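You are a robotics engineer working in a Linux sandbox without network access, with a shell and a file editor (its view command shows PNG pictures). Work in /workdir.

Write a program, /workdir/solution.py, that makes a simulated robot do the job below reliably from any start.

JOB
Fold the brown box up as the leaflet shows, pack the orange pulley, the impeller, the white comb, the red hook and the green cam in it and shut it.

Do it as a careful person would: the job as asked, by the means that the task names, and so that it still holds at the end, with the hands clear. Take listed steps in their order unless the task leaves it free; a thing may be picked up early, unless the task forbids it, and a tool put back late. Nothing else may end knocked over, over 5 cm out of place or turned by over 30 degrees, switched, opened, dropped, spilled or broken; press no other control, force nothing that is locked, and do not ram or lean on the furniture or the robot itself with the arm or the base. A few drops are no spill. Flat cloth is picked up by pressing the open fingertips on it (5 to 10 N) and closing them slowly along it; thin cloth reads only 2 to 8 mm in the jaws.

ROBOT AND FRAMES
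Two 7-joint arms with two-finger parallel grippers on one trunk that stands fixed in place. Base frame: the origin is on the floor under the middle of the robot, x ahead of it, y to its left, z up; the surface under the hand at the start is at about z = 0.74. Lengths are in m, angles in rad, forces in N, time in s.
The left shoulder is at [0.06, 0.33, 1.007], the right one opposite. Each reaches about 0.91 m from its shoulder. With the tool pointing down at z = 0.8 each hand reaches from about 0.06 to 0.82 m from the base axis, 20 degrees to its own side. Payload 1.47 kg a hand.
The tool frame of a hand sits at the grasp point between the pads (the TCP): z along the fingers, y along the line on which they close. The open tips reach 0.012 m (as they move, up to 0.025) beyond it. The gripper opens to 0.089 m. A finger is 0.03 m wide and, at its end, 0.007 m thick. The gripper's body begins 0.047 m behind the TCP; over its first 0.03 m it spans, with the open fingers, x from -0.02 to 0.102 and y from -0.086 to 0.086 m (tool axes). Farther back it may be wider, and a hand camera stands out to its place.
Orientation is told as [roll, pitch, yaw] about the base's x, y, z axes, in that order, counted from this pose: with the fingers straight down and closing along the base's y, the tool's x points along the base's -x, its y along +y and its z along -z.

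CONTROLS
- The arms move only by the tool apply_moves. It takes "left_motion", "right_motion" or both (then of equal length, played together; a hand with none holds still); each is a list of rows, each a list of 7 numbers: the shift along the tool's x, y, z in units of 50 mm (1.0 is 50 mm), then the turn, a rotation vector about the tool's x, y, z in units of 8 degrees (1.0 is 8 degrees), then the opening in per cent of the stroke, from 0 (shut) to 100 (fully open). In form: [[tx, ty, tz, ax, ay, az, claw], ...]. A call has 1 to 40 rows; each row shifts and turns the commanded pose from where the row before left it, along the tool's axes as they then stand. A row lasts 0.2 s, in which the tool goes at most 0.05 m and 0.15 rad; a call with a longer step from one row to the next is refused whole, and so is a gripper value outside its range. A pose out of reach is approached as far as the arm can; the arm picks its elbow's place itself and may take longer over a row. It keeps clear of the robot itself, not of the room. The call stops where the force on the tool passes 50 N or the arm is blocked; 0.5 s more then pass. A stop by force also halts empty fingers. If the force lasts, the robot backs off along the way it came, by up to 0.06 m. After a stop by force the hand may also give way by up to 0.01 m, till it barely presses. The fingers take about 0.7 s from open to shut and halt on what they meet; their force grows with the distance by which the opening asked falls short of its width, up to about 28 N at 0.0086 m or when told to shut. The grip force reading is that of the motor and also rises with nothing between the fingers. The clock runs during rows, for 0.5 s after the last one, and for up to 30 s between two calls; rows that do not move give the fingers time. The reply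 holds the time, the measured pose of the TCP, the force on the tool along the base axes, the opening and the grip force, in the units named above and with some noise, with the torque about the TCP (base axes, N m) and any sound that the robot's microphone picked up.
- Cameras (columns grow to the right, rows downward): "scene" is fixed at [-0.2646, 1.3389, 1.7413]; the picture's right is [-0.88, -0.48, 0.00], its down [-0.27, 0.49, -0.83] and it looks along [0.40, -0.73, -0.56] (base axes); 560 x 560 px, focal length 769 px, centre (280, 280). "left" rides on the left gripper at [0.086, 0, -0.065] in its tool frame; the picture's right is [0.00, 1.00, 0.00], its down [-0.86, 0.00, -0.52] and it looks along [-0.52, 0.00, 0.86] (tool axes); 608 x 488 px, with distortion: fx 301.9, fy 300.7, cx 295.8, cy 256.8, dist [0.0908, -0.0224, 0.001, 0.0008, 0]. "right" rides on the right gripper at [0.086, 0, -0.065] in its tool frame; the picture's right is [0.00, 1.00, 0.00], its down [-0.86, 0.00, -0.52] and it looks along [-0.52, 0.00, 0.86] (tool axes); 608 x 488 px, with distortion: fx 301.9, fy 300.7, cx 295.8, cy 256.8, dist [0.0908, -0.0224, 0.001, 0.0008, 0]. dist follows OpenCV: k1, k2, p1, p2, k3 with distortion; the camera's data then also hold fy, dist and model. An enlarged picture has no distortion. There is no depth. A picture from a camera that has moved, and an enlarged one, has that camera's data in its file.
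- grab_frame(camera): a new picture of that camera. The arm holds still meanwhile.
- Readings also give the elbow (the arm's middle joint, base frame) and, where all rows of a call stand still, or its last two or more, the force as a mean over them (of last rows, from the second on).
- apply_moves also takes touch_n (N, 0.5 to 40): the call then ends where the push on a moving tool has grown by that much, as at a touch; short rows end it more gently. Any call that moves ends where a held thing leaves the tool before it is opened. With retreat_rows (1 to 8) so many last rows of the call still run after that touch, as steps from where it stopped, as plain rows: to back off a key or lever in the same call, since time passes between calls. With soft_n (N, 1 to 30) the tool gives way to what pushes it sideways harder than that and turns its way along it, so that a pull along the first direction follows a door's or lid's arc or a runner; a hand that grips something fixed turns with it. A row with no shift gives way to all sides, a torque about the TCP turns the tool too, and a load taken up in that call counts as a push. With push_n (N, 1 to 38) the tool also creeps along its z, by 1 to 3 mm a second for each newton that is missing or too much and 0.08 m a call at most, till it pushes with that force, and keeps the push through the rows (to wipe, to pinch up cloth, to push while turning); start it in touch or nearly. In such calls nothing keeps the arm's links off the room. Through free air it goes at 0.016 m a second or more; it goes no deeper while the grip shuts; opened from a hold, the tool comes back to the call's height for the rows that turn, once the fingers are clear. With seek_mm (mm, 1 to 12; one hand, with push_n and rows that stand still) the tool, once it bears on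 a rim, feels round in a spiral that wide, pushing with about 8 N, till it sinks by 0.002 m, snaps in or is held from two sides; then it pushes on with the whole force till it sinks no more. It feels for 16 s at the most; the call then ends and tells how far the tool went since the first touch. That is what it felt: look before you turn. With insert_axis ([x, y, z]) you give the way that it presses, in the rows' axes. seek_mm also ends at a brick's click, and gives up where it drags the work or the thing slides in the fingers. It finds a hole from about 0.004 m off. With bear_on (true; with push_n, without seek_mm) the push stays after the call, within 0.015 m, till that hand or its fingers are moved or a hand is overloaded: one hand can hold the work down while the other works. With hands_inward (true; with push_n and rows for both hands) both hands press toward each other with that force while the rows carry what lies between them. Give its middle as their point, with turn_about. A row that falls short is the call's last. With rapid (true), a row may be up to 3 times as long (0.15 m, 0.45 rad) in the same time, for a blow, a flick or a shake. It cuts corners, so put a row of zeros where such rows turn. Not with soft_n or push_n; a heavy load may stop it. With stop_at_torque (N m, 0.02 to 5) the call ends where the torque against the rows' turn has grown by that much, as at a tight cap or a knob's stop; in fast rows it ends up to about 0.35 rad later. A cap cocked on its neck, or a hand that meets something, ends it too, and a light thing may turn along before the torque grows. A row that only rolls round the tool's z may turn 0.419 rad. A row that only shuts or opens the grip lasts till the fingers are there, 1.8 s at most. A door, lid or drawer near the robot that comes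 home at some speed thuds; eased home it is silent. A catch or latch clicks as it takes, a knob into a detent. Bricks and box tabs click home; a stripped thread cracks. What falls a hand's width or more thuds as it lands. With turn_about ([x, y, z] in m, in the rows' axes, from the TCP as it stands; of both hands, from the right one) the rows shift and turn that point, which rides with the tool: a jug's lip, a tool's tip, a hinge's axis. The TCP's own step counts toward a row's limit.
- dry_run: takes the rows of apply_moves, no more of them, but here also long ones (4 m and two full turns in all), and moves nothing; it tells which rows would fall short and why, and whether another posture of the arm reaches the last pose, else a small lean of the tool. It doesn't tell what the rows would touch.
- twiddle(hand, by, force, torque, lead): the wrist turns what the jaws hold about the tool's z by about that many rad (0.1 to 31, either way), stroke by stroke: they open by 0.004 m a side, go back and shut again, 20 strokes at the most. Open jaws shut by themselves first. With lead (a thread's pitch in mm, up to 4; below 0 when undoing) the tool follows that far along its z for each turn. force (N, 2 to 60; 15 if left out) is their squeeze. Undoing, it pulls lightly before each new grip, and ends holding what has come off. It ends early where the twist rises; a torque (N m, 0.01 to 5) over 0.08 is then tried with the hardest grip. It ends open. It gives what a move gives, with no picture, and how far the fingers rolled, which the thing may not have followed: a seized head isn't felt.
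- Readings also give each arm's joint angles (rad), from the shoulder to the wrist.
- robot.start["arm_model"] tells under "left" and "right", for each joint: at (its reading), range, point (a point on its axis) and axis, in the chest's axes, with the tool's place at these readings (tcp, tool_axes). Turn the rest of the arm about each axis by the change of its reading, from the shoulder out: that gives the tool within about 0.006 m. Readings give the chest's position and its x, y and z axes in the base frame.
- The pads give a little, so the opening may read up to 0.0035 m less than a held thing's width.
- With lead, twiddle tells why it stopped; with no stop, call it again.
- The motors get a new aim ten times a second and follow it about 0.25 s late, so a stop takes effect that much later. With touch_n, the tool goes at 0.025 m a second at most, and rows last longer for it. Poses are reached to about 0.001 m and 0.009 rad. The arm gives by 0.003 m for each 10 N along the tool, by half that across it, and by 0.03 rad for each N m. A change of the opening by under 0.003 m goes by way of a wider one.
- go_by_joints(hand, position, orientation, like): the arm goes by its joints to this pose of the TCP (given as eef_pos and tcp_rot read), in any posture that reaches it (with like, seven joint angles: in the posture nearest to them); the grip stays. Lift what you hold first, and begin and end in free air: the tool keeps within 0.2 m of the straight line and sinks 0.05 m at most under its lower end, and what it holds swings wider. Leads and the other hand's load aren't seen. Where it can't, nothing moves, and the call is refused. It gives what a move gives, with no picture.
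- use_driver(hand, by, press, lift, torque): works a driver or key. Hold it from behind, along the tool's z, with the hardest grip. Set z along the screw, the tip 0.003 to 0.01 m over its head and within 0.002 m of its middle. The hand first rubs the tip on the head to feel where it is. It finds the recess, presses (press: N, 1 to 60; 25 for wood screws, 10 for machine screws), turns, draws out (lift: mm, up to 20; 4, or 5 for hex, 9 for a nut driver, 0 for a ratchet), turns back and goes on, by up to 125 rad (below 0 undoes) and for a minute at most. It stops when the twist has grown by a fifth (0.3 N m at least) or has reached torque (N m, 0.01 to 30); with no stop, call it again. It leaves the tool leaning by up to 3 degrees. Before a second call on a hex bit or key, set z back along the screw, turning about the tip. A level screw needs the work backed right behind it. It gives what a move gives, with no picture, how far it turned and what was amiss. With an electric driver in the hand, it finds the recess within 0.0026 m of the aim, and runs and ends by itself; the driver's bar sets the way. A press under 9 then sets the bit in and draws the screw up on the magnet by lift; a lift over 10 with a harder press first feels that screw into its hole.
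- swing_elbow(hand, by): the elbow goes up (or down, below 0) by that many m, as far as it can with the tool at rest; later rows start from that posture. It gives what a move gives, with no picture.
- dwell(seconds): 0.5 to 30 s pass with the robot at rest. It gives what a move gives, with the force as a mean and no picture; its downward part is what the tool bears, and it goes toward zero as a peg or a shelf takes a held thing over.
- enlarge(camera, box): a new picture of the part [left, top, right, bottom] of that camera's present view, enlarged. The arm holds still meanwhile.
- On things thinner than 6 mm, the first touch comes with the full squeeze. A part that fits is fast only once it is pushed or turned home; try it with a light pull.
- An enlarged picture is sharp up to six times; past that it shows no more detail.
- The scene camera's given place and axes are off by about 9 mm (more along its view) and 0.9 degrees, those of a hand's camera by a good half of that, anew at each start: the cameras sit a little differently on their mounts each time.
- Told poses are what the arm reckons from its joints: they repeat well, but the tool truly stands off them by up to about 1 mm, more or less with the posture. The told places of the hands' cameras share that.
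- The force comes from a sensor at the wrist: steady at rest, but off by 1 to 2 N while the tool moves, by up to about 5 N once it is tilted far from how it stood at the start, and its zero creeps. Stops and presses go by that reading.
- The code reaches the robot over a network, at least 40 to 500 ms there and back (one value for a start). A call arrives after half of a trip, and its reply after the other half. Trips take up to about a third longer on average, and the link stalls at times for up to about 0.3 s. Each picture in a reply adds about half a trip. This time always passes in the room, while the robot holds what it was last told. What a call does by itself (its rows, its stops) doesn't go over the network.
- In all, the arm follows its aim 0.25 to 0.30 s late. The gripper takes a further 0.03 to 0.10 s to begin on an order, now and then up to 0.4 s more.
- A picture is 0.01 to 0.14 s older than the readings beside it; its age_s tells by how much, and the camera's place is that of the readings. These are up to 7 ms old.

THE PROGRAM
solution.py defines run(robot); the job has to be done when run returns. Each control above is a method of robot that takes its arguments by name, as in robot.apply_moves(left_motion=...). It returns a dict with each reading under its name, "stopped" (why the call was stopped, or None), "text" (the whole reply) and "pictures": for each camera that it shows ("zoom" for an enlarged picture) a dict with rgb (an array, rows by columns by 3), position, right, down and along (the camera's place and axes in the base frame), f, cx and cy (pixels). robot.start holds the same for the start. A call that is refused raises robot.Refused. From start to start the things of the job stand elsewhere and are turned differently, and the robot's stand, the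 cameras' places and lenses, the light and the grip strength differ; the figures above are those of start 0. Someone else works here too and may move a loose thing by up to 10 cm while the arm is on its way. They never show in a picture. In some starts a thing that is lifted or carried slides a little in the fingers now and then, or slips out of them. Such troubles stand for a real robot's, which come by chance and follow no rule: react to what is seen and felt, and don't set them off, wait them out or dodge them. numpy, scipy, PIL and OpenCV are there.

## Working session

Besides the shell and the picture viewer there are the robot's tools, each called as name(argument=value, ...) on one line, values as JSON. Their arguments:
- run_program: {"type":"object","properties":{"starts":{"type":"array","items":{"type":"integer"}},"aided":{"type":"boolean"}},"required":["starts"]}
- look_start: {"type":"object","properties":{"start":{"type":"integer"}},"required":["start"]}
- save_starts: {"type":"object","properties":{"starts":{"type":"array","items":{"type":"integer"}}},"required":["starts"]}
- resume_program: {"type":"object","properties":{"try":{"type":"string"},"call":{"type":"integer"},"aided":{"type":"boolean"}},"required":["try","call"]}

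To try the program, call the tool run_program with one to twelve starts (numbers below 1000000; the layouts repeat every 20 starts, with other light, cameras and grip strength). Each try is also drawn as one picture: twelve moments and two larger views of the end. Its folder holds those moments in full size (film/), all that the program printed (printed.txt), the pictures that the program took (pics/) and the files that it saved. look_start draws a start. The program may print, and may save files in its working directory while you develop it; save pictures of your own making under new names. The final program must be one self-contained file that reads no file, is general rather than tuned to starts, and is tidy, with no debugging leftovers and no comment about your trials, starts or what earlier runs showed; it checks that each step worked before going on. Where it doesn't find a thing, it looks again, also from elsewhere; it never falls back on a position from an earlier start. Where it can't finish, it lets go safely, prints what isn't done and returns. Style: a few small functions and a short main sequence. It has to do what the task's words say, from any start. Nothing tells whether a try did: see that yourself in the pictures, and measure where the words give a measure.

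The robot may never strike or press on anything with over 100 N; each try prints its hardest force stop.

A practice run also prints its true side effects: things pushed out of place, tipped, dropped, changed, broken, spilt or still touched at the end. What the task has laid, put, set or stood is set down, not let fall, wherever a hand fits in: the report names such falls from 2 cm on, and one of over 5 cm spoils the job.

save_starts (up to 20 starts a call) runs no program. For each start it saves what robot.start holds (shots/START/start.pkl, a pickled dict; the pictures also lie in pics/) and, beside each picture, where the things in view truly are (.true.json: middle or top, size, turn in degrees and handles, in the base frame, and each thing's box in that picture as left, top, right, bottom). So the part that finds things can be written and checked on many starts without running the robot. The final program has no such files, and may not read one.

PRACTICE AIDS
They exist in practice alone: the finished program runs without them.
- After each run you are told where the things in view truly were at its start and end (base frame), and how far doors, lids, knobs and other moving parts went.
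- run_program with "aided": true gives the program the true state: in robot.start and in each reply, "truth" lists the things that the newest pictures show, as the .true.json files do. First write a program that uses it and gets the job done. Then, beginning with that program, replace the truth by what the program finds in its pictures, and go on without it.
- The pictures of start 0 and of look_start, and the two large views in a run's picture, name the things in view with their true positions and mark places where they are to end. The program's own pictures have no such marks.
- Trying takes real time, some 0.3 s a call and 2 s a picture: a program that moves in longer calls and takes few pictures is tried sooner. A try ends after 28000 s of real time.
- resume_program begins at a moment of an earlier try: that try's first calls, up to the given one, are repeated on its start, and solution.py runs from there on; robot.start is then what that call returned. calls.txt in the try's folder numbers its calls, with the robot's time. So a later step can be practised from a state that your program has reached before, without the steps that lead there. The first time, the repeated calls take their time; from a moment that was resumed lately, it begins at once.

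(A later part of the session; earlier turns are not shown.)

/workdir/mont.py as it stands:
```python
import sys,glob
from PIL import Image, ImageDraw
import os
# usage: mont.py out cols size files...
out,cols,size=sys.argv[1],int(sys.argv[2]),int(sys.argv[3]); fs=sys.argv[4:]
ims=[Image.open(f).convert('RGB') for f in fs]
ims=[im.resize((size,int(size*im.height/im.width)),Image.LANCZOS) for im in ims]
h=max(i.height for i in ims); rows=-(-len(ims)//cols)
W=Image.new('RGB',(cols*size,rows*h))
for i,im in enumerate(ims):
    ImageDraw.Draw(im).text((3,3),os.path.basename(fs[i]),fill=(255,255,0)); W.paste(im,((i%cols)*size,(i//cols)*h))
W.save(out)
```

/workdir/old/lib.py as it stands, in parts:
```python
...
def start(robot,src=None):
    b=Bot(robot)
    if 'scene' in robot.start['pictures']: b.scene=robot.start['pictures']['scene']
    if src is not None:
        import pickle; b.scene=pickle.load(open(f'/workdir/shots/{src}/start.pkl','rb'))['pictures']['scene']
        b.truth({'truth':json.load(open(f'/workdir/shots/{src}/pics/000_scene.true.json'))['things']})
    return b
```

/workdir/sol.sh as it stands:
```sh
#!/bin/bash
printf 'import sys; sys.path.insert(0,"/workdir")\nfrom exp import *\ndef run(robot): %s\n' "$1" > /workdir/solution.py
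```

View /tmp/cont.png

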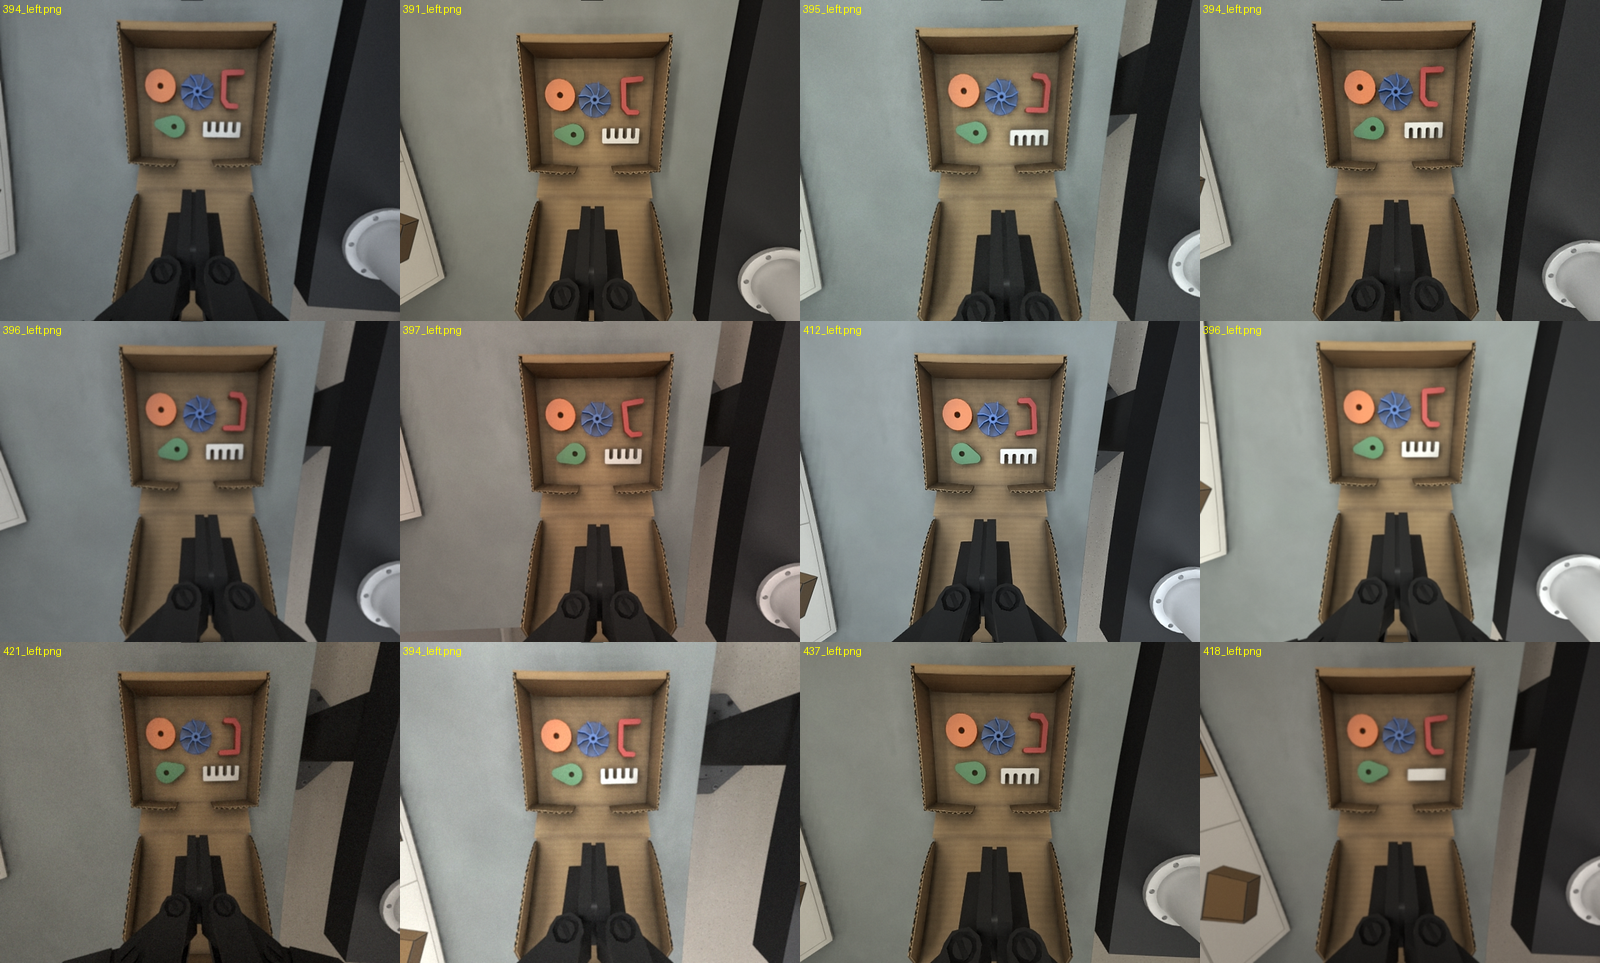

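View /tmp/lids.png

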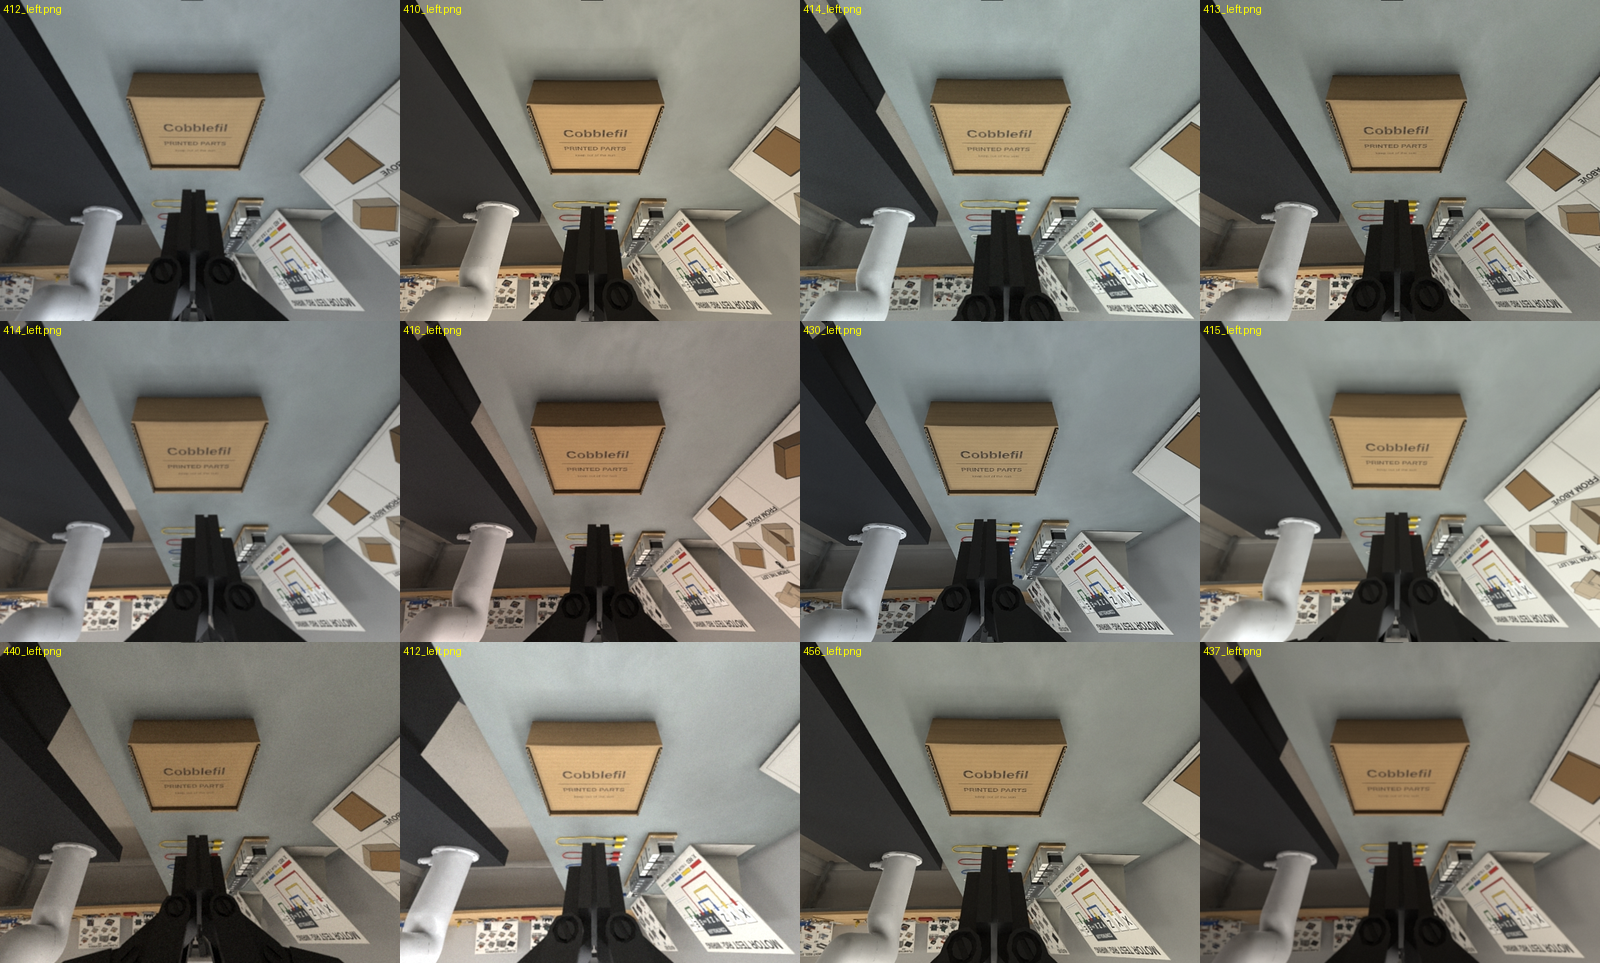

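```bash
cd /workdir; python3 mont.py /tmp/c519.png 4 400 $(ls runs/114_start519/pics/*.png | tail -18 | head -8); cat >> exp.py <<'E'
def peek519(robot):
    print(robot.start['text'])
    for i in range(3):
        r=robot.dwell(seconds=0.5); print(r['right_eef_pos'],r['right_wrist_force'],r.get('right_mean force'),r['right_width'],r['stopped'])
    for z in (0,0,-0.02,-0.02,-0.02):
        r=robot.apply_moves(right_motion=[[0,0,z,0,0,0,100*44/88.9]]*1); print(z,r['right_eef_pos'],r['right_wrist_force'],r.get('right_mean force'),r['right_width'],r['stopped'])
E
./sol.sh "peek519(robot)"
```

```text
(no output)
```

resume_program(try="114_start519", call=109)

```text
start 519: the program ran to its end; ended at 326 s after 8 calls; force stops 1, the hardest at 50 N; side effects: order box is still touched; picture: runs/115_start519/film.png
truly, at the start (base frame, m): brown box middle [0.44, 0.177, 0.741], turned 5.0 degrees; orange pulley middle [0.309, -0.096, 0.748], turned -147.0 degrees; brown box inside top [0.44, 0.178, 0.743], turned 5.0 degrees; impeller middle [0.587, -0.146, 0.748], turned -70.0 degrees; white comb middle [0.474, -0.047, 0.748], turned 5.0 degrees; red hook middle [0.395, -0.082, 0.748], turned 52.0 degrees; green cam middle [0.461, -0.102, 0.748], turned -176.0 degrees; red plug middle [0.483, -0.341, 0.745], turned -90.0 degrees; yellow plug middle [0.483, -0.274, 0.745], turned -90.0 degrees; brown box front wall middle [0.449, 0.069, 0.741], turned to -0.0 degrees (shut 90.0, open 0.0); red plug middle [0.483, -0.389, 0.745], turned -90.0 degrees; yellow plug middle [0.483, -0.226, 0.745], turned -90.0 degrees; brown box wall top middle [0.452, 0.039, 0.741], turned to -0.0 degrees (shut 90.0, open 0.0); brown box left side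 middle [0.327, 0.167, 0.741], turned to -0.0 degrees (shut 90.0, open 0.0); brown box right side middle [0.552, 0.187, 0.741], turned to -0.0 degrees (shut 90.0, open 0.0); brown box left front ear middle [0.337, 0.06, 0.741], turned to -0.0 degrees (shut 90.0, open 0.0)
truly, at the end (base frame, m): brown box middle [0.408, 0.182, 0.741], turned 1.0 degrees; orange pulley middle [0.309, -0.096, 0.748], turned -147.0 degrees; brown box inside top [0.408, 0.184, 0.743], turned 1.0 degrees; impeller middle [0.587, -0.146, 0.748], turned -70.0 degrees; white comb middle [0.472, -0.033, 0.751], turned 38.0 degrees; red hook middle [0.395, -0.082, 0.748], turned 52.0 degrees; green cam middle [0.461, -0.102, 0.748], turned -176.0 degrees; brown box inner wall middle [0.412, 0.015, 0.742], turned to 0.0 degrees (shut 90.0, open 0.0); brown box back wall middle [0.406, 0.29, 0.742], turned to 0.0 degrees (shut 90.0, open 0.0); brown box left back ear middle [0.346, 0.261, 0.771], turned to 86.3 degrees (shut 90.0, open 0.0); brown box right back ear middle [0.467, 0.264, 0.771], turned to 85.3 degrees (shut 90.0, open 0.0); brown box wall top middle [0.411, 0.044, 0.742], turned to -0.0 degrees (shut 90.0, open 0.0); brown box left side middle [0.319, 0.18, 0.768], turned to 84.0 degrees (shut 90.0, open 0.0); brown box right side middle [0.498, 0.184, 0.768], turned to 83.8 degrees (shut 90.0, open 0.0); brown box front wall middle [0.411, 0.074, 0.742], turned to 0.0 degrees (shut 90.0, open 0.0); brown box left front ear middle [0.35, 0.101, 0.771], turned to 86.9 degrees (shut 90.0, open 0.0)
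truly, parts that move: brown box front wall turns from 90 (shut) to 0 (open) degrees: -0 at the start, -0 to 1 on the way, 0 at the end; brown box wall top turns from 90 (shut) to 0 (open) degrees: -0 at the start, -0.3 to -0 on the way, -0 at the end; brown box left side turns from 90 (shut) to 0 (open) degrees: -0 at the start, -0 to 145.5 on the way, 84 at the end; brown box right side turns from 90 (shut) to 0 (open) degrees: -0 at the start, -0 to 144.3 on the way, 83.8 at the end; brown box left front ear turns from 90 (shut) to 0 (open) degrees: -0 at the start, -25.4 to 155.1 on the way, 86.9 at the end; brown box inner wall turns from 90 (shut) to 0 (open) degrees: -0 at the start, -0 to 0.4 on the way, 0 at the end; brown box right front ear turns from 90 (shut) to 0 (open) degrees: -0 at the start, -22.1 to 151.6 on the way, 84.9 at the end; brown box back wall turns from 90 (shut) to 0 (open) degrees: -0 at the start, -1.3 to 0.2 on the way, 0 at the end
t: 317.6
left_eef_pos: [0.4054, 0.2322, 0.7671]
left_tcp_rot: [0.009, -0.166, -1.55]
left_wrist_force: [-1.5, -2.0, 22.8]
left_mean force: [-1.43, -2.11, 22.74]
left_moment: [0.2, 0.09, 0.11]
left_width: 0.0521
left_grasp_force: 5.9
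left_joint angles: [-0.03, 0.066, 0.274, 2.679, 0.391, 0.374, 1.473]
left_elbow: [0.13, 0.3181, 1.296]
right_eef_pos: [0.412, -0.0264, 0.7677]
right_tcp_rot: [-0.042, -0.008, 1.534]
right_wrist_force: [-1.1, 5.7, 12.7]
right_mean force: [-1.53, 5.38, 12.85]
right_moment: [0.01, -0.21, 0.11]
right_width: 0.0446
right_grasp_force: 0.5
right_joint angles: [0.564, 0.323, 0.147, 2.295, -0.143, 0.496, 2.435]
right_elbow: [0.176, -0.2472, 1.2678]
right joints allow a turn about the tool's z of: [1.396, -6.109]
chest position: [-0.0004, -0.0002, 1.0071]
chest axes: [[1.0, 0.0, 0.0005], [0.0, 1.0, 0.0001], [-0.0005, -0.0001, 1.0]]
[0.4103, -0.0297, 0.7646] [0.2, 0.3, -0.4] [-4.77, 4.25, 24.77] 0.0439 stopped (right hand): the force on the tool passed its limit at 50 N (the readings are from after the stop); the commanded pose is now the measured one
[0.4104, -0.0286, 0.7646] [-0.1, 0.3, 0.7] [-0.01, 0.23, 0.69] 0.0439 None
[0.4104, -0.0286, 0.7646] [0.0, 0.4, 0.6] [-0.07, 0.44, 0.48] 0.0439 None
0 [0.4104, -0.0286, 0.7646] [0.0, 0.5, 0.5] [-0.04, 0.47, 0.5] 0.0439 stopped in row 1 (left hand): the held thing left the tool; the commanded pose is now the measured one
0 [0.4104, -0.0286, 0.7646] [-0.1, 0.5, 0.6] [-0.05, 0.56, 0.52] 0.0439 None
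-0.02 [0.4105, -0.0288, 0.7658] [0.0, 0.5, -0.4] None 0.0439 None
-0.02 [0.4103, -0.029, 0.7667] [-0.1, 0.5, -0.3] None 0.0439 None
-0.02 [0.4103, -0.029, 0.7677] [0.3, 0.6, -0.3] None 0.0439 None
```

View /tmp/c519.png

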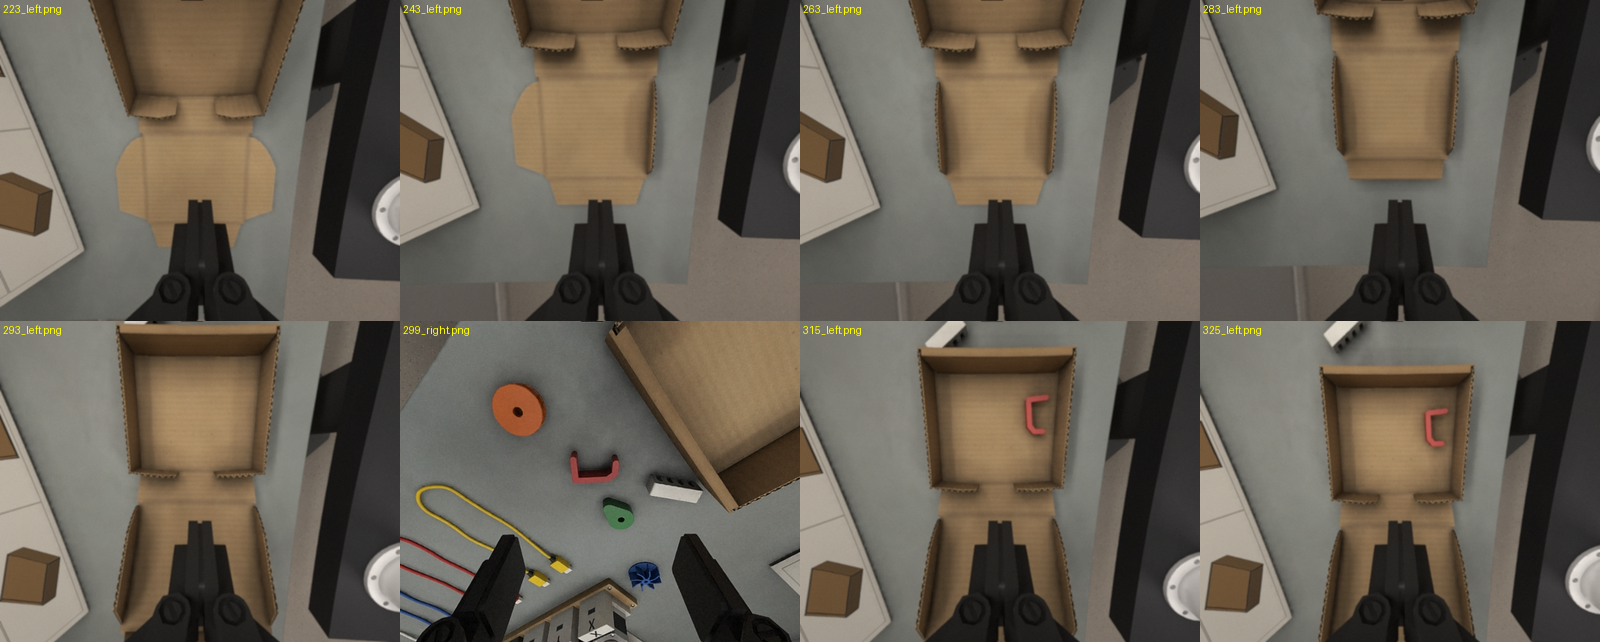

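```bash
cd /workdir && cp old/final_114.py solution.py && cmp solution.py final.py && wc -l solution.py core.py vision.py steps.py doc.txt && grep -n "def square_blank" -A45 steps.py
```

```text
 1006 solution.py
  193 core.py
  302 vision.py
  506 steps.py
    5 doc.txt
 2012 total
106:def square_blank(arms, box):
107-    zones = [(0, -97, 87, 97), (0, 0, 140, 138), (0, -212, 35, 20), (0, 0, 178, 20)]
108-    bring(arms, box, work_spot(box, range(170, 241, 5), 180, zones), drag_blank)
109-
110-
111-def hold_down(arms, hand, point, axes, width=0, brace=(0, 0, 0), newtons=25):
112-    force = newtons * Z + brace
113-    arms.move(**{hand: [arms.at(point + 85 * Z, axes, width), arms.at(point + 14 * Z, axes, width, 15)]})
114-    arms.settle(hand)
115-    card = point + 3 * Z
116-    arms.move(1, **{hand: [arms.at(card, axes, width, 4), arms.at(card - 0.8 * arms.give(hand, force), axes, width, 4)]})
117-    arms.bear(hand, force)
118-
119-
120-def let_up(arms, hand):
121-    tip, axes, width = arms.tip(hand), arms.frame.T @ arms.aim[hand].axes, arms.aim[hand].width
122-    width += 8 * (width > 0)
123-    arms.move(**{hand: [arms.by(hand, 4 * Z, width), arms.at(tip + 3 * Z, axes, width, 5),
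124-                        arms.at(tip + 90 * Z, axes, width)]})
125-
126-
127-def press_edge(arms, hand, hinge, out, length, axes, newtons, width=0):
128-    """Feels for the table with the lower finger and slides it against a panel's edge. Gives a maker of way points."""
129-    nose, slack = (-15 * np.sign(axes[:, 0] @ out), -(width / 2 + 4) * np.sign(round(axes[2, 1], 3)), 0), 0
130-
131-    def at(distance, z, pace=40, load=0, lift=0, axes=axes):
132-        point = hinge + (distance + slack) * out + z * Z - arms.give(hand, load * out + lift * Z)
133-        return arms.at(point, axes, width, pace, nose)
134-
135-    arms.move(**{hand: [at(length + 7, 85), at(length + 7, 6, 15)]})
136-    arms.settle(hand)
137-    arms.move(2, **{hand: [at(length + 7, -4, 3)]})
138-    floor = arms.give(hand, arms.force(hand))[2] - 4
139-    arms.move(1, **{hand: [at(length + 7, floor, 3, 0, 5), at(length, floor, 3, 0, 5), at(length, floor, 2.5, newtons, 2)]})
140-    arms.bear(hand, newtons * out + 2 * Z)
141-    gap = (arms.tip(hand, nose) - hinge) @ out - length
142-    slack = gap if abs(gap) < 8 else 0
143-    return at
144-
145-
146-def fold_panel(arms, hand, hinge, out, length, axes, angle):
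147-    """Raises a flat panel a little by its edge, gets under it and holds it bent far over, as card springs back."""
148-    at, lever = press_edge(arms, hand, hinge, out, length, axes, 13), 0.8 * length
149-    way = [at(length * c, length * s, 4, 13) for c, s in map(polar, (8, 16, 24, 32))]
150-    way += [at(length + 8, length * 0.53, 8), at(length + 8, 1, 15), at(length, 1, 5, 10)]
151-    way += [at(length * c, length * s - 10, 6, 10) for c, s in map(polar, range(20, 56, 7))]
```

```bash
cd /workdir && cat steps.py | sed -n 1,330p
```

```text
from vision import *
from contextlib import suppress


def park(arms, left=90, right=None, middle=0):
    """Takes the hands up and apart to either side of this v, and turns them to these yaws."""
    arms.move(**{hand: [arms.rise(hand, 200, 0)] for hand in HANDS})
    for hand, yaw, v in zip(HANDS, (left, right), (250, -200)):
        axes = arms.frame.T @ arms.aim[hand].axes if yaw is None else grip(yaw)
        arms.fly(hand, arms.at((0, middle + v, 220), axes))


def let_go(arms):
    """Sets down what a hand still carries, loosens the fingers and lifts both hands off the work."""
    for hand in HANDS:
        with suppress(Snag):
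            if arms.carrying and arms.width(hand) > 12:
                arms.touch(hand, arms.by(hand, -arms.tip(hand)[2] * Z, pace=5), 5)
    arms.carrying = False
    for hand, aside in zip(HANDS, (60, -60)):
        width = min(arms.width(hand) + 10, 88) * (arms.width(hand) > 3)
        way = [((0, 0, 2), 1), ((0, 0, 90), 10), ((0, aside, 120), 20)]
        with suppress(Snag):
            arms.move(**{hand: [arms.by(hand, shift, width, pace) for shift, pace in way]})


def look(arms, box, expected=None, middle=0, yaw=90, lean=18, camera=(0, 0, 320)):
    """Looks at the box, measures where it is and the creases that should have moved, and gives the view."""
    park(arms, yaw, middle=middle)
    for shift in ((0, 0, 0), (30, 40, 80), (-30, -40, 80)):
        arms.move(left=[arms.at(middle * V + camera + shift, grip(yaw, 0, lean), offset=CAMERA)])
        view = box.view("left")
        if box.track(view, expected or {}):
            return view
    raise Snag("the box isn't seen as it should be")


def survey(arms, box):
    """Views the blank with each camera from two sides, which also tells how the cameras sit on the hands."""
    def view_from(hand, x, y, z, axes):
        arms.fly(hand, arms.at(arms.to_box((x, y, TABLE + z + height)), arms.frame.T @ axes))
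        return box.view(hand)

    for height in (0, 40, -30):
        arms.move(**{hand: [arms.rise(hand, 260, 0)] for hand in HANDS})
        views = [view_from("right", 400, -170, 300, grip(0, 15)), view_from("left", 400, 190, 300, grip(0, 15)),
                 view_from("left", 440, 200, 250, grip(180, -10)), view_from("left", 400, 450, 280, grip(90)),
                 view_from("right", 400, 0, 300, grip(0, 15, -10)), view_from("right", 440, 50, 250, grip(180, -10, -10))]
        pose = search([views[1], views[4]], {}, vec(440, 120, 0), (176, 176, 51))
        if box.believe(*fit(views, {}, pose, mounts=list(box.mounts.values()))):
            box.table = table_edges(views[1], views[0], box.corners())
            for view in views:
                box.note_parts(view)
            return


def surveyed(arms, box):
    return box.table is not None


def work_spot(box, ys, liked, zones):
    """A pose for the box with table all round its sides and no part in these zones (u, v, half sizes)."""
    def worth(y):
        gaps = [np.linalg.norm(np.maximum(abs(spot[1:3] - (x + u, y + v)) - half, 0))
                for spot in box.parts.values() for u, v, *half in zones]
        return min(gaps + [32]) - 0.02 * abs(y - liked)

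    x = max(box.table[0] + 163, 375)
    return vec(x, max(ys, key=worth), 0)


def bring(arms, box, goal, drag):
    for _ in range(5):
        if np.all(abs(box.pose - goal) < (8, 12, 4.5)):
            return
        attempt(arms, lambda: drag(arms, box, goal))
        box.pose = goal
        look(arms, box)
    raise Snag("the box doesn't slide into place")


def drag_blank(arms, box, goal):
    """Drags the blank under a finger of each hand: slowly and firmly, or the fingers would slip on it."""
    spots = {"left": (215 * V, grip(180, 0, 10)), "right": (-165 * V, grip(180, 0, -10))}
    park(arms, 180, 180)
    ways, holds = {hand: [] for hand in HANDS}, {}
    for hand, (spot, axes) in spots.items():
        hold_down(arms, hand, spot, arms.easy(hand, spot, axes), newtons=22)
        holds[hand] = arms.to_box(arms.aim[hand].tcp), arms.frame.T @ arms.aim[hand].axes
    for pose in np.linspace(box.pose, goal + 0.08 * (goal - box.pose), 5)[1:]:
        arms.set_frame(*pose)
        for hand, (tcp, axes) in holds.items():
            ways[hand].append(Stop(arms.to_base(tcp), arms.frame @ axes, 0, 1.6))
    arms.move(**ways)
    arms.move(**{hand: [arms.by(hand, 25 * Z, pace=6)] for hand in HANDS})


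def drag_tray(arms, box, goal):
    wall, axes = vec(0, -78, 30), grip(180)
    park(arms, right=180)
    arms.move(right=[arms.at(wall + 60 * Z, axes, 40), arms.at(wall, axes, 40, 15), arms.at(wall, axes)])
    arms.set_frame(*goal)
    arms.move(right=[arms.at(wall, axes, 0, 15), arms.at(wall, axes, 40), arms.at(wall + 70 * Z, axes, 40)])


def square_blank(arms, box):
    zones = [(0, -97, 87, 97), (0, 0, 140, 138), (0, -212, 35, 20), (0, 0, 178, 20)]
    bring(arms, box, work_spot(box, range(170, 241, 5), 180, zones), drag_blank)


def hold_down(arms, hand, point, axes, width=0, brace=(0, 0, 0), newtons=25):
    force = newtons * Z + brace
    arms.move(**{hand: [arms.at(point + 85 * Z, axes, width), arms.at(point + 14 * Z, axes, width, 15)]})
    arms.settle(hand)
    card = point + 3 * Z
    arms.move(1, **{hand: [arms.at(card, axes, width, 4), arms.at(card - 0.8 * arms.give(hand, force), axes, width, 4)]})
    arms.bear(hand, force)


def let_up(arms, hand):
    tip, axes, width = arms.tip(hand), arms.frame.T @ arms.aim[hand].axes, arms.aim[hand].width
    width += 8 * (width > 0)
    arms.move(**{hand: [arms.by(hand, 4 * Z, width), arms.at(tip + 3 * Z, axes, width, 5),
                        arms.at(tip + 90 * Z, axes, width)]})


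def press_edge(arms, hand, hinge, out, length, axes, newtons, width=0):
    """Feels for the table with the lower finger and slides it against a panel's edge. Gives a maker of way points."""
    nose, slack = (-15 * np.sign(axes[:, 0] @ out), -(width / 2 + 4) * np.sign(round(axes[2, 1], 3)), 0), 0

    def at(distance, z, pace=40, load=0, lift=0, axes=axes):
        point = hinge + (distance + slack) * out + z * Z - arms.give(hand, load * out + lift * Z)
        return arms.at(point, axes, width, pace, nose)

    arms.move(**{hand: [at(length + 7, 85), at(length + 7, 6, 15)]})
    arms.settle(hand)
    arms.move(2, **{hand: [at(length + 7, -4, 3)]})
    floor = arms.give(hand, arms.force(hand))[2] - 4
    arms.move(1, **{hand: [at(length + 7, floor, 3, 0, 5), at(length, floor, 3, 0, 5), at(length, floor, 2.5, newtons, 2)]})
    arms.bear(hand, newtons * out + 2 * Z)
    gap = (arms.tip(hand, nose) - hinge) @ out - length
    slack = gap if abs(gap) < 8 else 0
    return at


def fold_panel(arms, hand, hinge, out, length, axes, angle):
    """Raises a flat panel a little by its edge, gets under it and holds it bent far over, as card springs back."""
    at, lever = press_edge(arms, hand, hinge, out, length, axes, 13), 0.8 * length
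    way = [at(length * c, length * s, 4, 13) for c, s in map(polar, (8, 16, 24, 32))]
    way += [at(length + 8, length * 0.53, 8), at(length + 8, 1, 15), at(length, 1, 5, 10)]
    way += [at(length * c, length * s - 10, 6, 10) for c, s in map(polar, range(20, 56, 7))]
    way += [at(lever * c + 1.5 * s, lever * s - 1.5 * c, 10, 6) for c, s in map(polar, np.linspace(70, angle - 20, 5))]
    c, s = polar(angle)
    arms.move(22, **{hand: way + [at(lever * c, lever * s + 3, 4, 10 * s, -10 * c)]})
    arms.move(**{hand: [at(-15, 50, 15), at(10, 90, 20)]})


def fold_edgewise(arms, s, middle, half_width, length, axes, angle):
    """Folds the panel on the near (-1) or far (1) edge of the base or the lid, which the other hand holds down."""
    hand, holder = HANDS[::s]
    park(arms, 180, 0, 0.9 * middle)
    hold_down(arms, holder, middle * V - 45 * s * U, grip(90 - 90 * s, 0, -25 * s), brace=-4 * s * U)
    fold_panel(arms, hand, middle * V + half_width * s * U, s * U, length, turn("z", 90 + 90 * s) @ axes, angle)
    let_up(arms, holder)


def fold_side(arms, box, s):
    square_blank(arms, box)
    fold_edgewise(arms, s, 0, 86.5, 53, grip(0, 0, -15), 147)


def side_stands(arms, box, s):
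    look(arms, box, {("side", s): 85, ("ear", s, -1): -12, ("ear", s, 1): -12})
    return box.folds["side", s] > 72


def sweep_ear(arms, hand, s, e, axes):
    """Sweeps an ear round with one finger and pinches it against its side to crease it."""
    def at(du, dv, z=20, width=0, pace=15):
        point, finger = vec(s * (86.5 + du), e * (78.5 + dv), z), (0, -np.sign(s * axes[0, 1]) * (width / 2 + 4), 0)
        return arms.at(point, arms.easy(hand, point + s * width / 2 * U, axes), width, pace, finger)

    arms.move(12, **{hand: [at(48, 35, 90, pace=40), at(48, 35), at(48, 35), at(18, 58), at(0, 61), at(-23, 55),
                            at(-40, 38), at(-42, 34, 20, 76, 1.2), at(-46, 15, 20, 76), at(-42, -10, 20, 76),
                            at(-24, -25, 20, 26, 3)]})
    arms.move(**{hand: [at(-88, -25, 20, 84, 8), at(-66, -25, 20, 84, 6), at(-66, -25, 90, 84, 30)]})


def fold_ears(arms, box, e):
    """Folds in the two ears at the front (-1) or the back (1)."""
    hand, holder = HANDS[::e]
    park(arms, 270, 90)
    hold_down(arms, holder, (-70 if e > 0 else 45) * V, grip(180 - 90 * e, 0, -10 * e), 50)
    for s in (-1, 1):
        if box.folds["ear", s, e] < 50:
            sweep_ear(arms, hand, s, e, grip(180 + 90 * e, 0, 8 * e))
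    let_up(arms, holder)


def ears_in(arms, box, e):
    look(arms, box, {name: 85 for s in (-1, 1) for name in (("side", s), ("ear", s, e))})
    return min(box.folds["ear", s, e] for s in (-1, 1)) > 50


def raise_front(arms):
    """One finger lifts the inner wall's edge by friction, so that the other gets below it and pushes the wall up."""
    at, below = press_edge(arms, "right", vec(-25, -81.5, 0), -V, 110, grip(86, -1), 11, 44), grip(94, 18)
    arms.move(right=[at(109.5, 9, 3, 11, axes=grip(86, 8)), at(108.5, 18, 3, 10, axes=grip(86, 18))])
    arc = [(111, 18, 9), (106, 36, 5), (99, 50, 3), (91, 61, 3), (81, 72, 3), (66, 84, 3), (50, 94, 3), (33, 101, 3),
           (15, 104, 3), (-3, 102, 3)]
    arms.move(10, right=[at(distance, z, 6, load, axes=below) for distance, z, load in arc])
    arms.move(right=[at(40, 102, 15, axes=below), at(115, 85, 20)])


def roll_front(arms, bent):
    """One finger backs the front wall. The other creases its top, then rolls the inner wall over the ears and down."""
    def jaws(outer, inner, pace=6):
        a, b = (vec(0, -81.5 - distance, z) for distance, z in (outer, inner))
        lean = np.degrees(np.arctan2(b[2] - a[2], b[1] - a[1]))
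        return arms.at((a + b) / 2, grip(180, 0, -lean), np.linalg.norm(b - a), pace)

    round_straight = [((88, 43), (53, 78)), ((53, 53), (18, 88)), ((25, 56), (-10, 91)), ((13, 49), (-24, 84)),
                      ((7, 40), (-26, 68))]
    round_bent = [((60, 30), (22, 72)), ((26, 30), (-12, 72)), ((13, 34), (-22, 70))]
    crease = [((12, 35), (-22, 58)), ((23, 31), (-8, 52)), ((9, 37), (-26, 64))]
    roll = [((11, 31), (-21, 52)), ((5, 27), (-21, 41)), ((2.5, 20), (-26, 28)), ((2.5, 12), (-33, 12)),
            ((3, 9), (-24, 6)), ((2, 8), (-16, 7)), ((1.5, 8), (-9, 8))]
    arms.move(right=[jaws((138, 45), (103, 80), 20), jaws((123, 37), (88, 72), 10)])
    arms.settle("right")
    for outer, inner in (round_bent if bent else round_straight) + crease + roll:
        arms.move(1, right=[jaws(outer, inner)])
        if arms.force("right")[2] > 32:
            raise Snag("the inner wall jams")


def lock_front(arms):
    """Pinches the double wall and lets go downward, which draws the tabs into their slots, then presses it home."""
    axes = grip(180)
    arms.move(2, right=[arms.at((0, -78, 11), axes, 0, 4)])
    arms.move(right=[arms.at((0, -78, 3), axes, width, 2) for width in (0, 30)])
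    arms.move(right=[arms.at((0, -78, 75), axes, 30), arms.at((0, -74, 80), axes, 0, 8)])
    arms.touch("right", arms.at((0, -74, 48), axes, 0, 3), 18)
    arms.move(right=[arms.at((0, -74, 80), axes)])


def fold_front(arms, box):
    """Raises, rolls and locks the front wall, going on from where the last look showed it to be."""
    raised, rolled = (box.folds.get("front", 0) > angle for angle in (30, 84))
    park(arms, 270, 180 if raised else 90)
    hold_down(arms, "left", 45 * V, grip(270, 0, 10), 50)
    if not raised:
        raise_front(arms)
    if rolled:
        arms.move(right=[arms.at((0, -78, z), grip(180), 30, pace) for z, pace in ((80, 40), (11, 10))])
    else:
        arms.clicks = 0
        roll_front(arms, bent=raised)
    lock_front(arms)
    let_up(arms, "left")


def front_locked(arms, box):
    walls = {name: 89 for s in (-1, 1) for name in (("side", s), ("ear", s, -1))}
    look(arms, box, {"front": 90, "rim": 82, "inner": 98, **walls})
    if box.folds["front"] > 84:
        box.folds.update(rim=82, inner=98)
        return arms.clicks >= 2
    return False


def fold_back(arms, box):
    """Draws the lid onto the table, then creases the back wall by pinning it and tipping the tray up."""
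    if box.folds.get("base", 0) < 5:
        last = int(min(130, box.table[1] - 360))
        zones = [(0, 0, 90, 85), (0, -102, 20, 20), (0, 227, 165, 20)]
        bring(arms, box, work_spot(box, range(last, min(last, 20) - 1, -5), 50, zones), drag_tray)
    park(arms, 180, 90)
    hold_down(arms, "left", vec(-8, 108, 0), grip(180, 0, 35), brace=4 * V)
    at = press_edge(arms, "right", 81.5 * V, -V, 164.5, grip(90), 9)

    def arc(angles, load, radius=164.5):
        return [at(radius * c - 6 * s, radius * s + 6 * c, 10, load * c, load * s) for c, s in map(polar, angles)]

    arms.move(15, right=arc(range(0, 91, 9), 9))
    arms.move(right=arc((80, 70, 60), 6) + arc([50], 0, 170) + arc([45], 0, 200))
    let_up(arms, "left")


def back_creased(arms, box):
    look(arms, box, {"base": 38, "back": 38}, 120)
    return box.folds["back"] > 25


def fold_wing(arms, box, s):
    """A finger set square to the edge grips it best, but near the robot the camera has to turn off the shoulder."""
    cramped = s < 0 and box.pose[0] < 415
    fold_edgewise(arms, s, 227, 82, 44.5, turn("z", 32) @ grip(0, 0, -11) if cramped else grip(0, 0, -15), 155)


def wing_stands(arms, box, s):
    look(arms, box, {("wing", s): 95}, 200)
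    return box.folds["wing", s] > 84


def fold_flap(arms, box):
    """Folds the flap only part way, so that its spring will hold it against the front wall."""
    park(arms, 270, 0, 200)
    hold_down(arms, "right", 190 * V, grip(0, 0, -25), brace=-4 * V)
    fold_panel(arms, "left", 288 * V, V, 44, grip(270), 103)
    let_up(arms, "right")


def flap_stands(arms, box):
    look(arms, box, {"flap": 62}, 230)
    return box.folds["flap"] > 48


def lower_tray(arms, box):
    park(arms, 180, 90, 150)
    arc = [vec(0, 81.5 - 160 * c + 56 * s, 1.5 + 160 * s + 56 * c) for c, s in map(polar, range(60, -1, -10))]
    arms.move(right=[arms.at(point, grip(90), 0, 15) for point in arc])


def tray_level(arms, box):
    look(arms, box, {"base": 0, "back": box.folds["back"]}, 40)
    return box.folds["base"] < 6


def span(hand, point):
    return np.linalg.norm(point[:2] - SHOULDER[hand][:2])
```

```bash
cd /workdir && sed -n 330,506p steps.py
```

```text
    return np.linalg.norm(point[:2] - SHOULDER[hand][:2])


def grip_room(box, name, yaw, tray):
    """The least gap that the fingers and the camera keep to other parts and to the box, if that lies at tray."""
    spot, ahead, across = box.parts[name][1:3], vec(*polar(yaw)), vec(*polar(yaw + 90))
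    fingers = vec(*[spot + a * ahead + side * (PARTS[name].width / 2 + out) * across
                    for out in (12, 23, 34) for side in (-1, 1) for a in (-16, 16)])
    u, v = (fingers - tray).T
    camera = spot - 102 * ahead - tray
    gaps = [*abs(np.maximum(abs(u) - 86.5, -78 - v)) - 4, max(abs(camera[0]) - 115, 70 - camera[1])]
    gaps += [np.linalg.norm(fingers[:4] - other[1:3], axis=1).min() - 22 for key, other in box.parts.items() if key != name]
    return min(gaps)


def plan_grip(arms, box, name):
    """The hand, the place of its tips, its axes, and how far the tray should first slide to make room."""
    part, spot = PARTS[name], box.parts[name][1:3]
    hand = "left" if span("right", spot) > max(675, span("left", spot)) else "right"
    liked = np.degrees(np.arctan2(*(spot - SHOULDER[hand][:2])[::-1])) + (-35 if hand == "right" else 35)
    yaws = range(0, 360, 10) if part.width == part.length else box.parts[name][3] + vec(90, 270)
    slides = [slide for slide in range(-120, 151, 30) if not slide or not box.holds(spot)
              and 0 < box.pose[1] + slide < 220 and span(hand, box.pose + (40, 30 + slide, 0)) < 700]

    def worth(plan):
        room = grip_room(box, name, plan[0], box.pose[:2] + (0, plan[1]))
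        return min(room, 5) + 0.1 * min(room, 20) + 2 * polar(plan[0] - liked)[0] - 0.3 * abs(plan[1]) ** 0.5

    yaw, slide = max(((yaw, slide) for yaw in yaws for slide in slides), key=worth)
    point = arms.to_box((*spot, TABLE + 3 * box.holds(spot)))
    axes = arms.easy(hand, point, arms.frame.T @ grip(yaw))
    return hand, point + (3 + 15 * abs(axes[2, 0]) + part.width / 2 * abs(axes[2, 1])) * Z, axes, slide


def seek_part(arms, box, name):
    """Looks over the table from one place after another till the part is seen."""
    park(arms)
    for x, y, yaw in ((420, -170, -10), (560, -120, -10), (350, -200, -90), (520, 0, -10), (480, -200, -180)):
        arms.fly("right", arms.at(arms.to_box((x, y, TABLE + 270)), arms.frame.T @ grip(yaw)))
        if name in box.note_parts(box.view("right")):
            return
    if name not in box.note_parts(look(arms, box, middle=100, camera=(0, 0, 420))):
        raise Snag(f"the {name} isn't found")


def hover(arms, box, name):
    """Brings a hand over the part, till the part is seen to lie where it was thought to. Gives the grip."""
    for _ in range(6):
        if name not in box.parts:
            seek_part(arms, box, name)
        hand, point, axes, slide = plan_grip(arms, box, name)
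        if slide:
            bring(arms, box, vec(box.pose[0], box.pose[1] + slide, 0), drag_tray)
            continue
        park(arms, 0 if hand == "left" else 90, middle=-60 if hand == "left" else 50)
        arms.move(**{hand: [arms.by(hand, width=88)]})
        arms.fly(hand, arms.at(point + 120 * Z, axes, 88))
        thought = box.parts.pop(name)
        if name in box.note_parts(box.view(hand)) and np.linalg.norm(box.parts[name][1:3] - thought[1:3]) < 10:
            plan = plan_grip(arms, box, name)
            if plan[0] == hand and not plan[3]:
                return plan[:3]
    raise Snag(f"the {name} can't be got at")


def pick(arms, box, name):
    hand, point, axes = hover(arms, box, name)
    width = PARTS[name].width
    arms.fly(hand, arms.at(point + 120 * Z, axes, 88))
    arms.move(**{hand: [arms.at(point + 60 * Z, axes, width + 18), arms.at(point + 25 * Z, axes, width + 18, 12)]})
    if arms.touch(hand, arms.at(point, axes, width + 18, 5), 6) and arms.tip(hand)[2] > point[2] + 5:
        raise Snag(f"the fingers don't get round the {name}")
    arms.move(2, **{hand: [arms.at(point, axes, width)._replace(width=0)]})
    arms.carrying = True
    if not 12 < arms.width(hand) < width + 12:
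        raise Snag(f"the {name} isn't gripped")
    arms.move(**{hand: [arms.by(hand, 120 * Z, pace=20)]})
    return hand


def set_down(arms, hand, name):
    berth, width = vec(*PARTS[name].berth, 0), arms.width(hand)
    axes = arms.easy(hand, berth, grip(0 if arms.aim[hand].axes[0, 0] < 0 else 180))

    def at(z, pace):
        return arms.at(berth + z * Z, axes, width, pace)._replace(width=0)

    arms.fly(hand, at(125, 0))
    arms.move(**{hand: [at(70, 20), at(30, 8)]})
    arms.touch(hand, at(1, 5), 5)
    if arms.tip(hand)[2] > 24 or arms.width(hand) < 12:
        raise Snag(f"the {name} doesn't get down into the box")
    arms.carrying = False
    arms.move(1, **{hand: [arms.by(hand, width=arms.width(hand) + 9)]})
    arms.move(**{hand: [arms.by(hand, 25 * Z, pace=10), arms.by(hand, 100 * Z)]})


def pack(arms, box):
    for name in PARTS:
        if name not in box.packed:
            attempt(arms, lambda: set_down(arms, pick(arms, box, name), name))
            all_packed(arms, box)


def all_packed(arms, box):
    box.note_contents(look(arms, box, {"back": box.folds["back"]}, 20))
    return len(box.packed) == len(PARTS)


def shut_lid(arms, box):
    """The left hand spans back wall and lid and rolls them shut. The right backs the box and tucks the flap in."""
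    def spanning(distance, z, lean, pace=10):
        return arms.at((0, 81.5 + distance, z), grip(180, 0, lean), 60, pace, (0, -30, 0))

    def face(v, z, lean=0, pace=10):
        return arms.at((0, v, z), grip(90, 0, lean), 0, pace, (-15, 0, 0))

    park(arms, 180, 90, 60)
    arms.move(left=[spanning(250, 150, 45, 40), spanning(250, 38, 72, 20)],
              right=[face(-110, 110, -25, 40), face(-100, 40, -25, 15)])
    arms.move(left=[spanning(60, 35, 72, 20), spanning(36, 35, 72), spanning(18, 42, 72), spanning(-1, 45, 72)],
              right=[face(-83, 40, -25)] * 4)
    arms.move(left=[spanning(-1, 45, 29, 6)])
    arms.move(right=[face(-115, 45, -25), face(-115, 60), face(-72, 60, 0, 4)])
    arms.move(left=[spanning(-1, 45, 15, 3)])
    arms.move(right=[face(-112, 62), face(-112, 42, -20), face(-83, 42, -20, 6)])
    arms.move(10, left=[spanning(-1, 45, 6, 3), spanning(-1, 45, -4, 2)])
    arms.move(left=[arms.by("left", (0, 5, 6), 68, 3), arms.by("left", (0, 30, 120), 68, 8)])
    arms.move(right=[face(-105, 45, -20), face(-105, 150, -20)])


def lid_shut(arms, box):
    look(arms, box, {"back": 90, "lid": 92, "flap": 88}, yaw=270, lean=25, camera=(0, 250, 270))
    return box.folds["back"] + box.folds["lid"] > 176


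STEPS = [
    ("find the flat box", survey, surveyed),
    ("fold up the near side", fold_side, side_stands, -1),
    ("fold up the far side", fold_side, side_stands, 1),
    ("fold in the back ears", fold_ears, ears_in, 1),
    ("fold in the front ears", fold_ears, ears_in, -1),
    ("fold and lock the front wall", fold_front, front_locked),
    ("fold the back wall", fold_back, back_creased),
    ("fold the near wing", fold_wing, wing_stands, -1),
    ("fold the far wing", fold_wing, wing_stands, 1),
    ("fold the lid's flap", fold_flap, flap_stands),
    ("set the tray level", lower_tray, tray_level),
    ("pack the five parts", pack, all_packed),
    ("shut the lid", shut_lid, lid_shut)]


def attempt(arms, action):
    """Runs an action and gives its result. If it hits a snag, says so and lets go."""
    try:
        return action()
    except (Snag, arms.robot.Refused) as trouble:
        print("Snag:", trouble)
        let_go(arms)


def achieve(arms, box, action, check, *args):
    for _ in range(6):
        attempt(arms, lambda: action(arms, box, *args))
        if check(arms, box, *args):
            return True
    return False


def run(robot):
    arms = Arms(robot)
    box = Box(arms)
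    for number, (_, *step) in enumerate(STEPS):
        if not attempt(arms, lambda: achieve(arms, box, *step)):
            print("Not done:", "; ".join(job for job, *_ in STEPS[number:]))
            return
    print("The box is folded, packed and shut.")
```

```bash
cd /workdir && ls runs | tail -20; ls runs/114_start519 | head; sed -n 95,125p runs/114_start519/calls.txt | cut -c1-260; cat runs/114_start519/printed.txt; ls shots | head -30
```

```text
107_start409
108_start420
109_start416
110_start404
111_start404
112_start416
113_start404
114_start501
114_start502
114_start503
114_start504
114_start505
114_start506
114_start509
114_start511
114_start513
114_start516
114_start517
114_start519
115_start519
calls.txt
film
film.png
pics
printed.txt
solution.py
95 285.5 s apply_moves
96 288.1 s apply_moves
97 289.5 s apply_moves
98 294.2 s go_by_joints
99 296.6 s go_by_joints
100 298.3 s apply_moves
101 298.5 s grab_frame
102 300.9 s apply_moves
103 305.2 s go_by_joints
104 306.3 s go_by_joints
105 309.5 s apply_moves
106 311.6 s apply_moves
107 312.8 s apply_moves
108 315.7 s apply_moves
109 317.6 s apply_moves
110 318.4 s apply_moves
111 322.1 s apply_moves
112 325.9 s apply_moves
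113 327.0 s apply_moves
114 331.6 s go_by_joints
115 332.9 s go_by_joints
116 334.6 s apply_moves
117 334.8 s grab_frame
118 336.8 s apply_moves
119 341.0 s go_by_joints
120 342.1 s go_by_joints
121 345.3 s apply_moves
122 347.6 s apply_moves
123 348.8 s apply_moves
124 351.5 s apply_moves
125 353.4 s apply_moves
Snag: stopped in row 1 (right hand): the force on the tool passed its limit at 50 N (the readings are from after the stop)
The box is folded, packed and shut.
0
1
10
11
12
13
14
15
16
17
18
19
2
3
4
404
409
416
420
5
6
7
8
9
```

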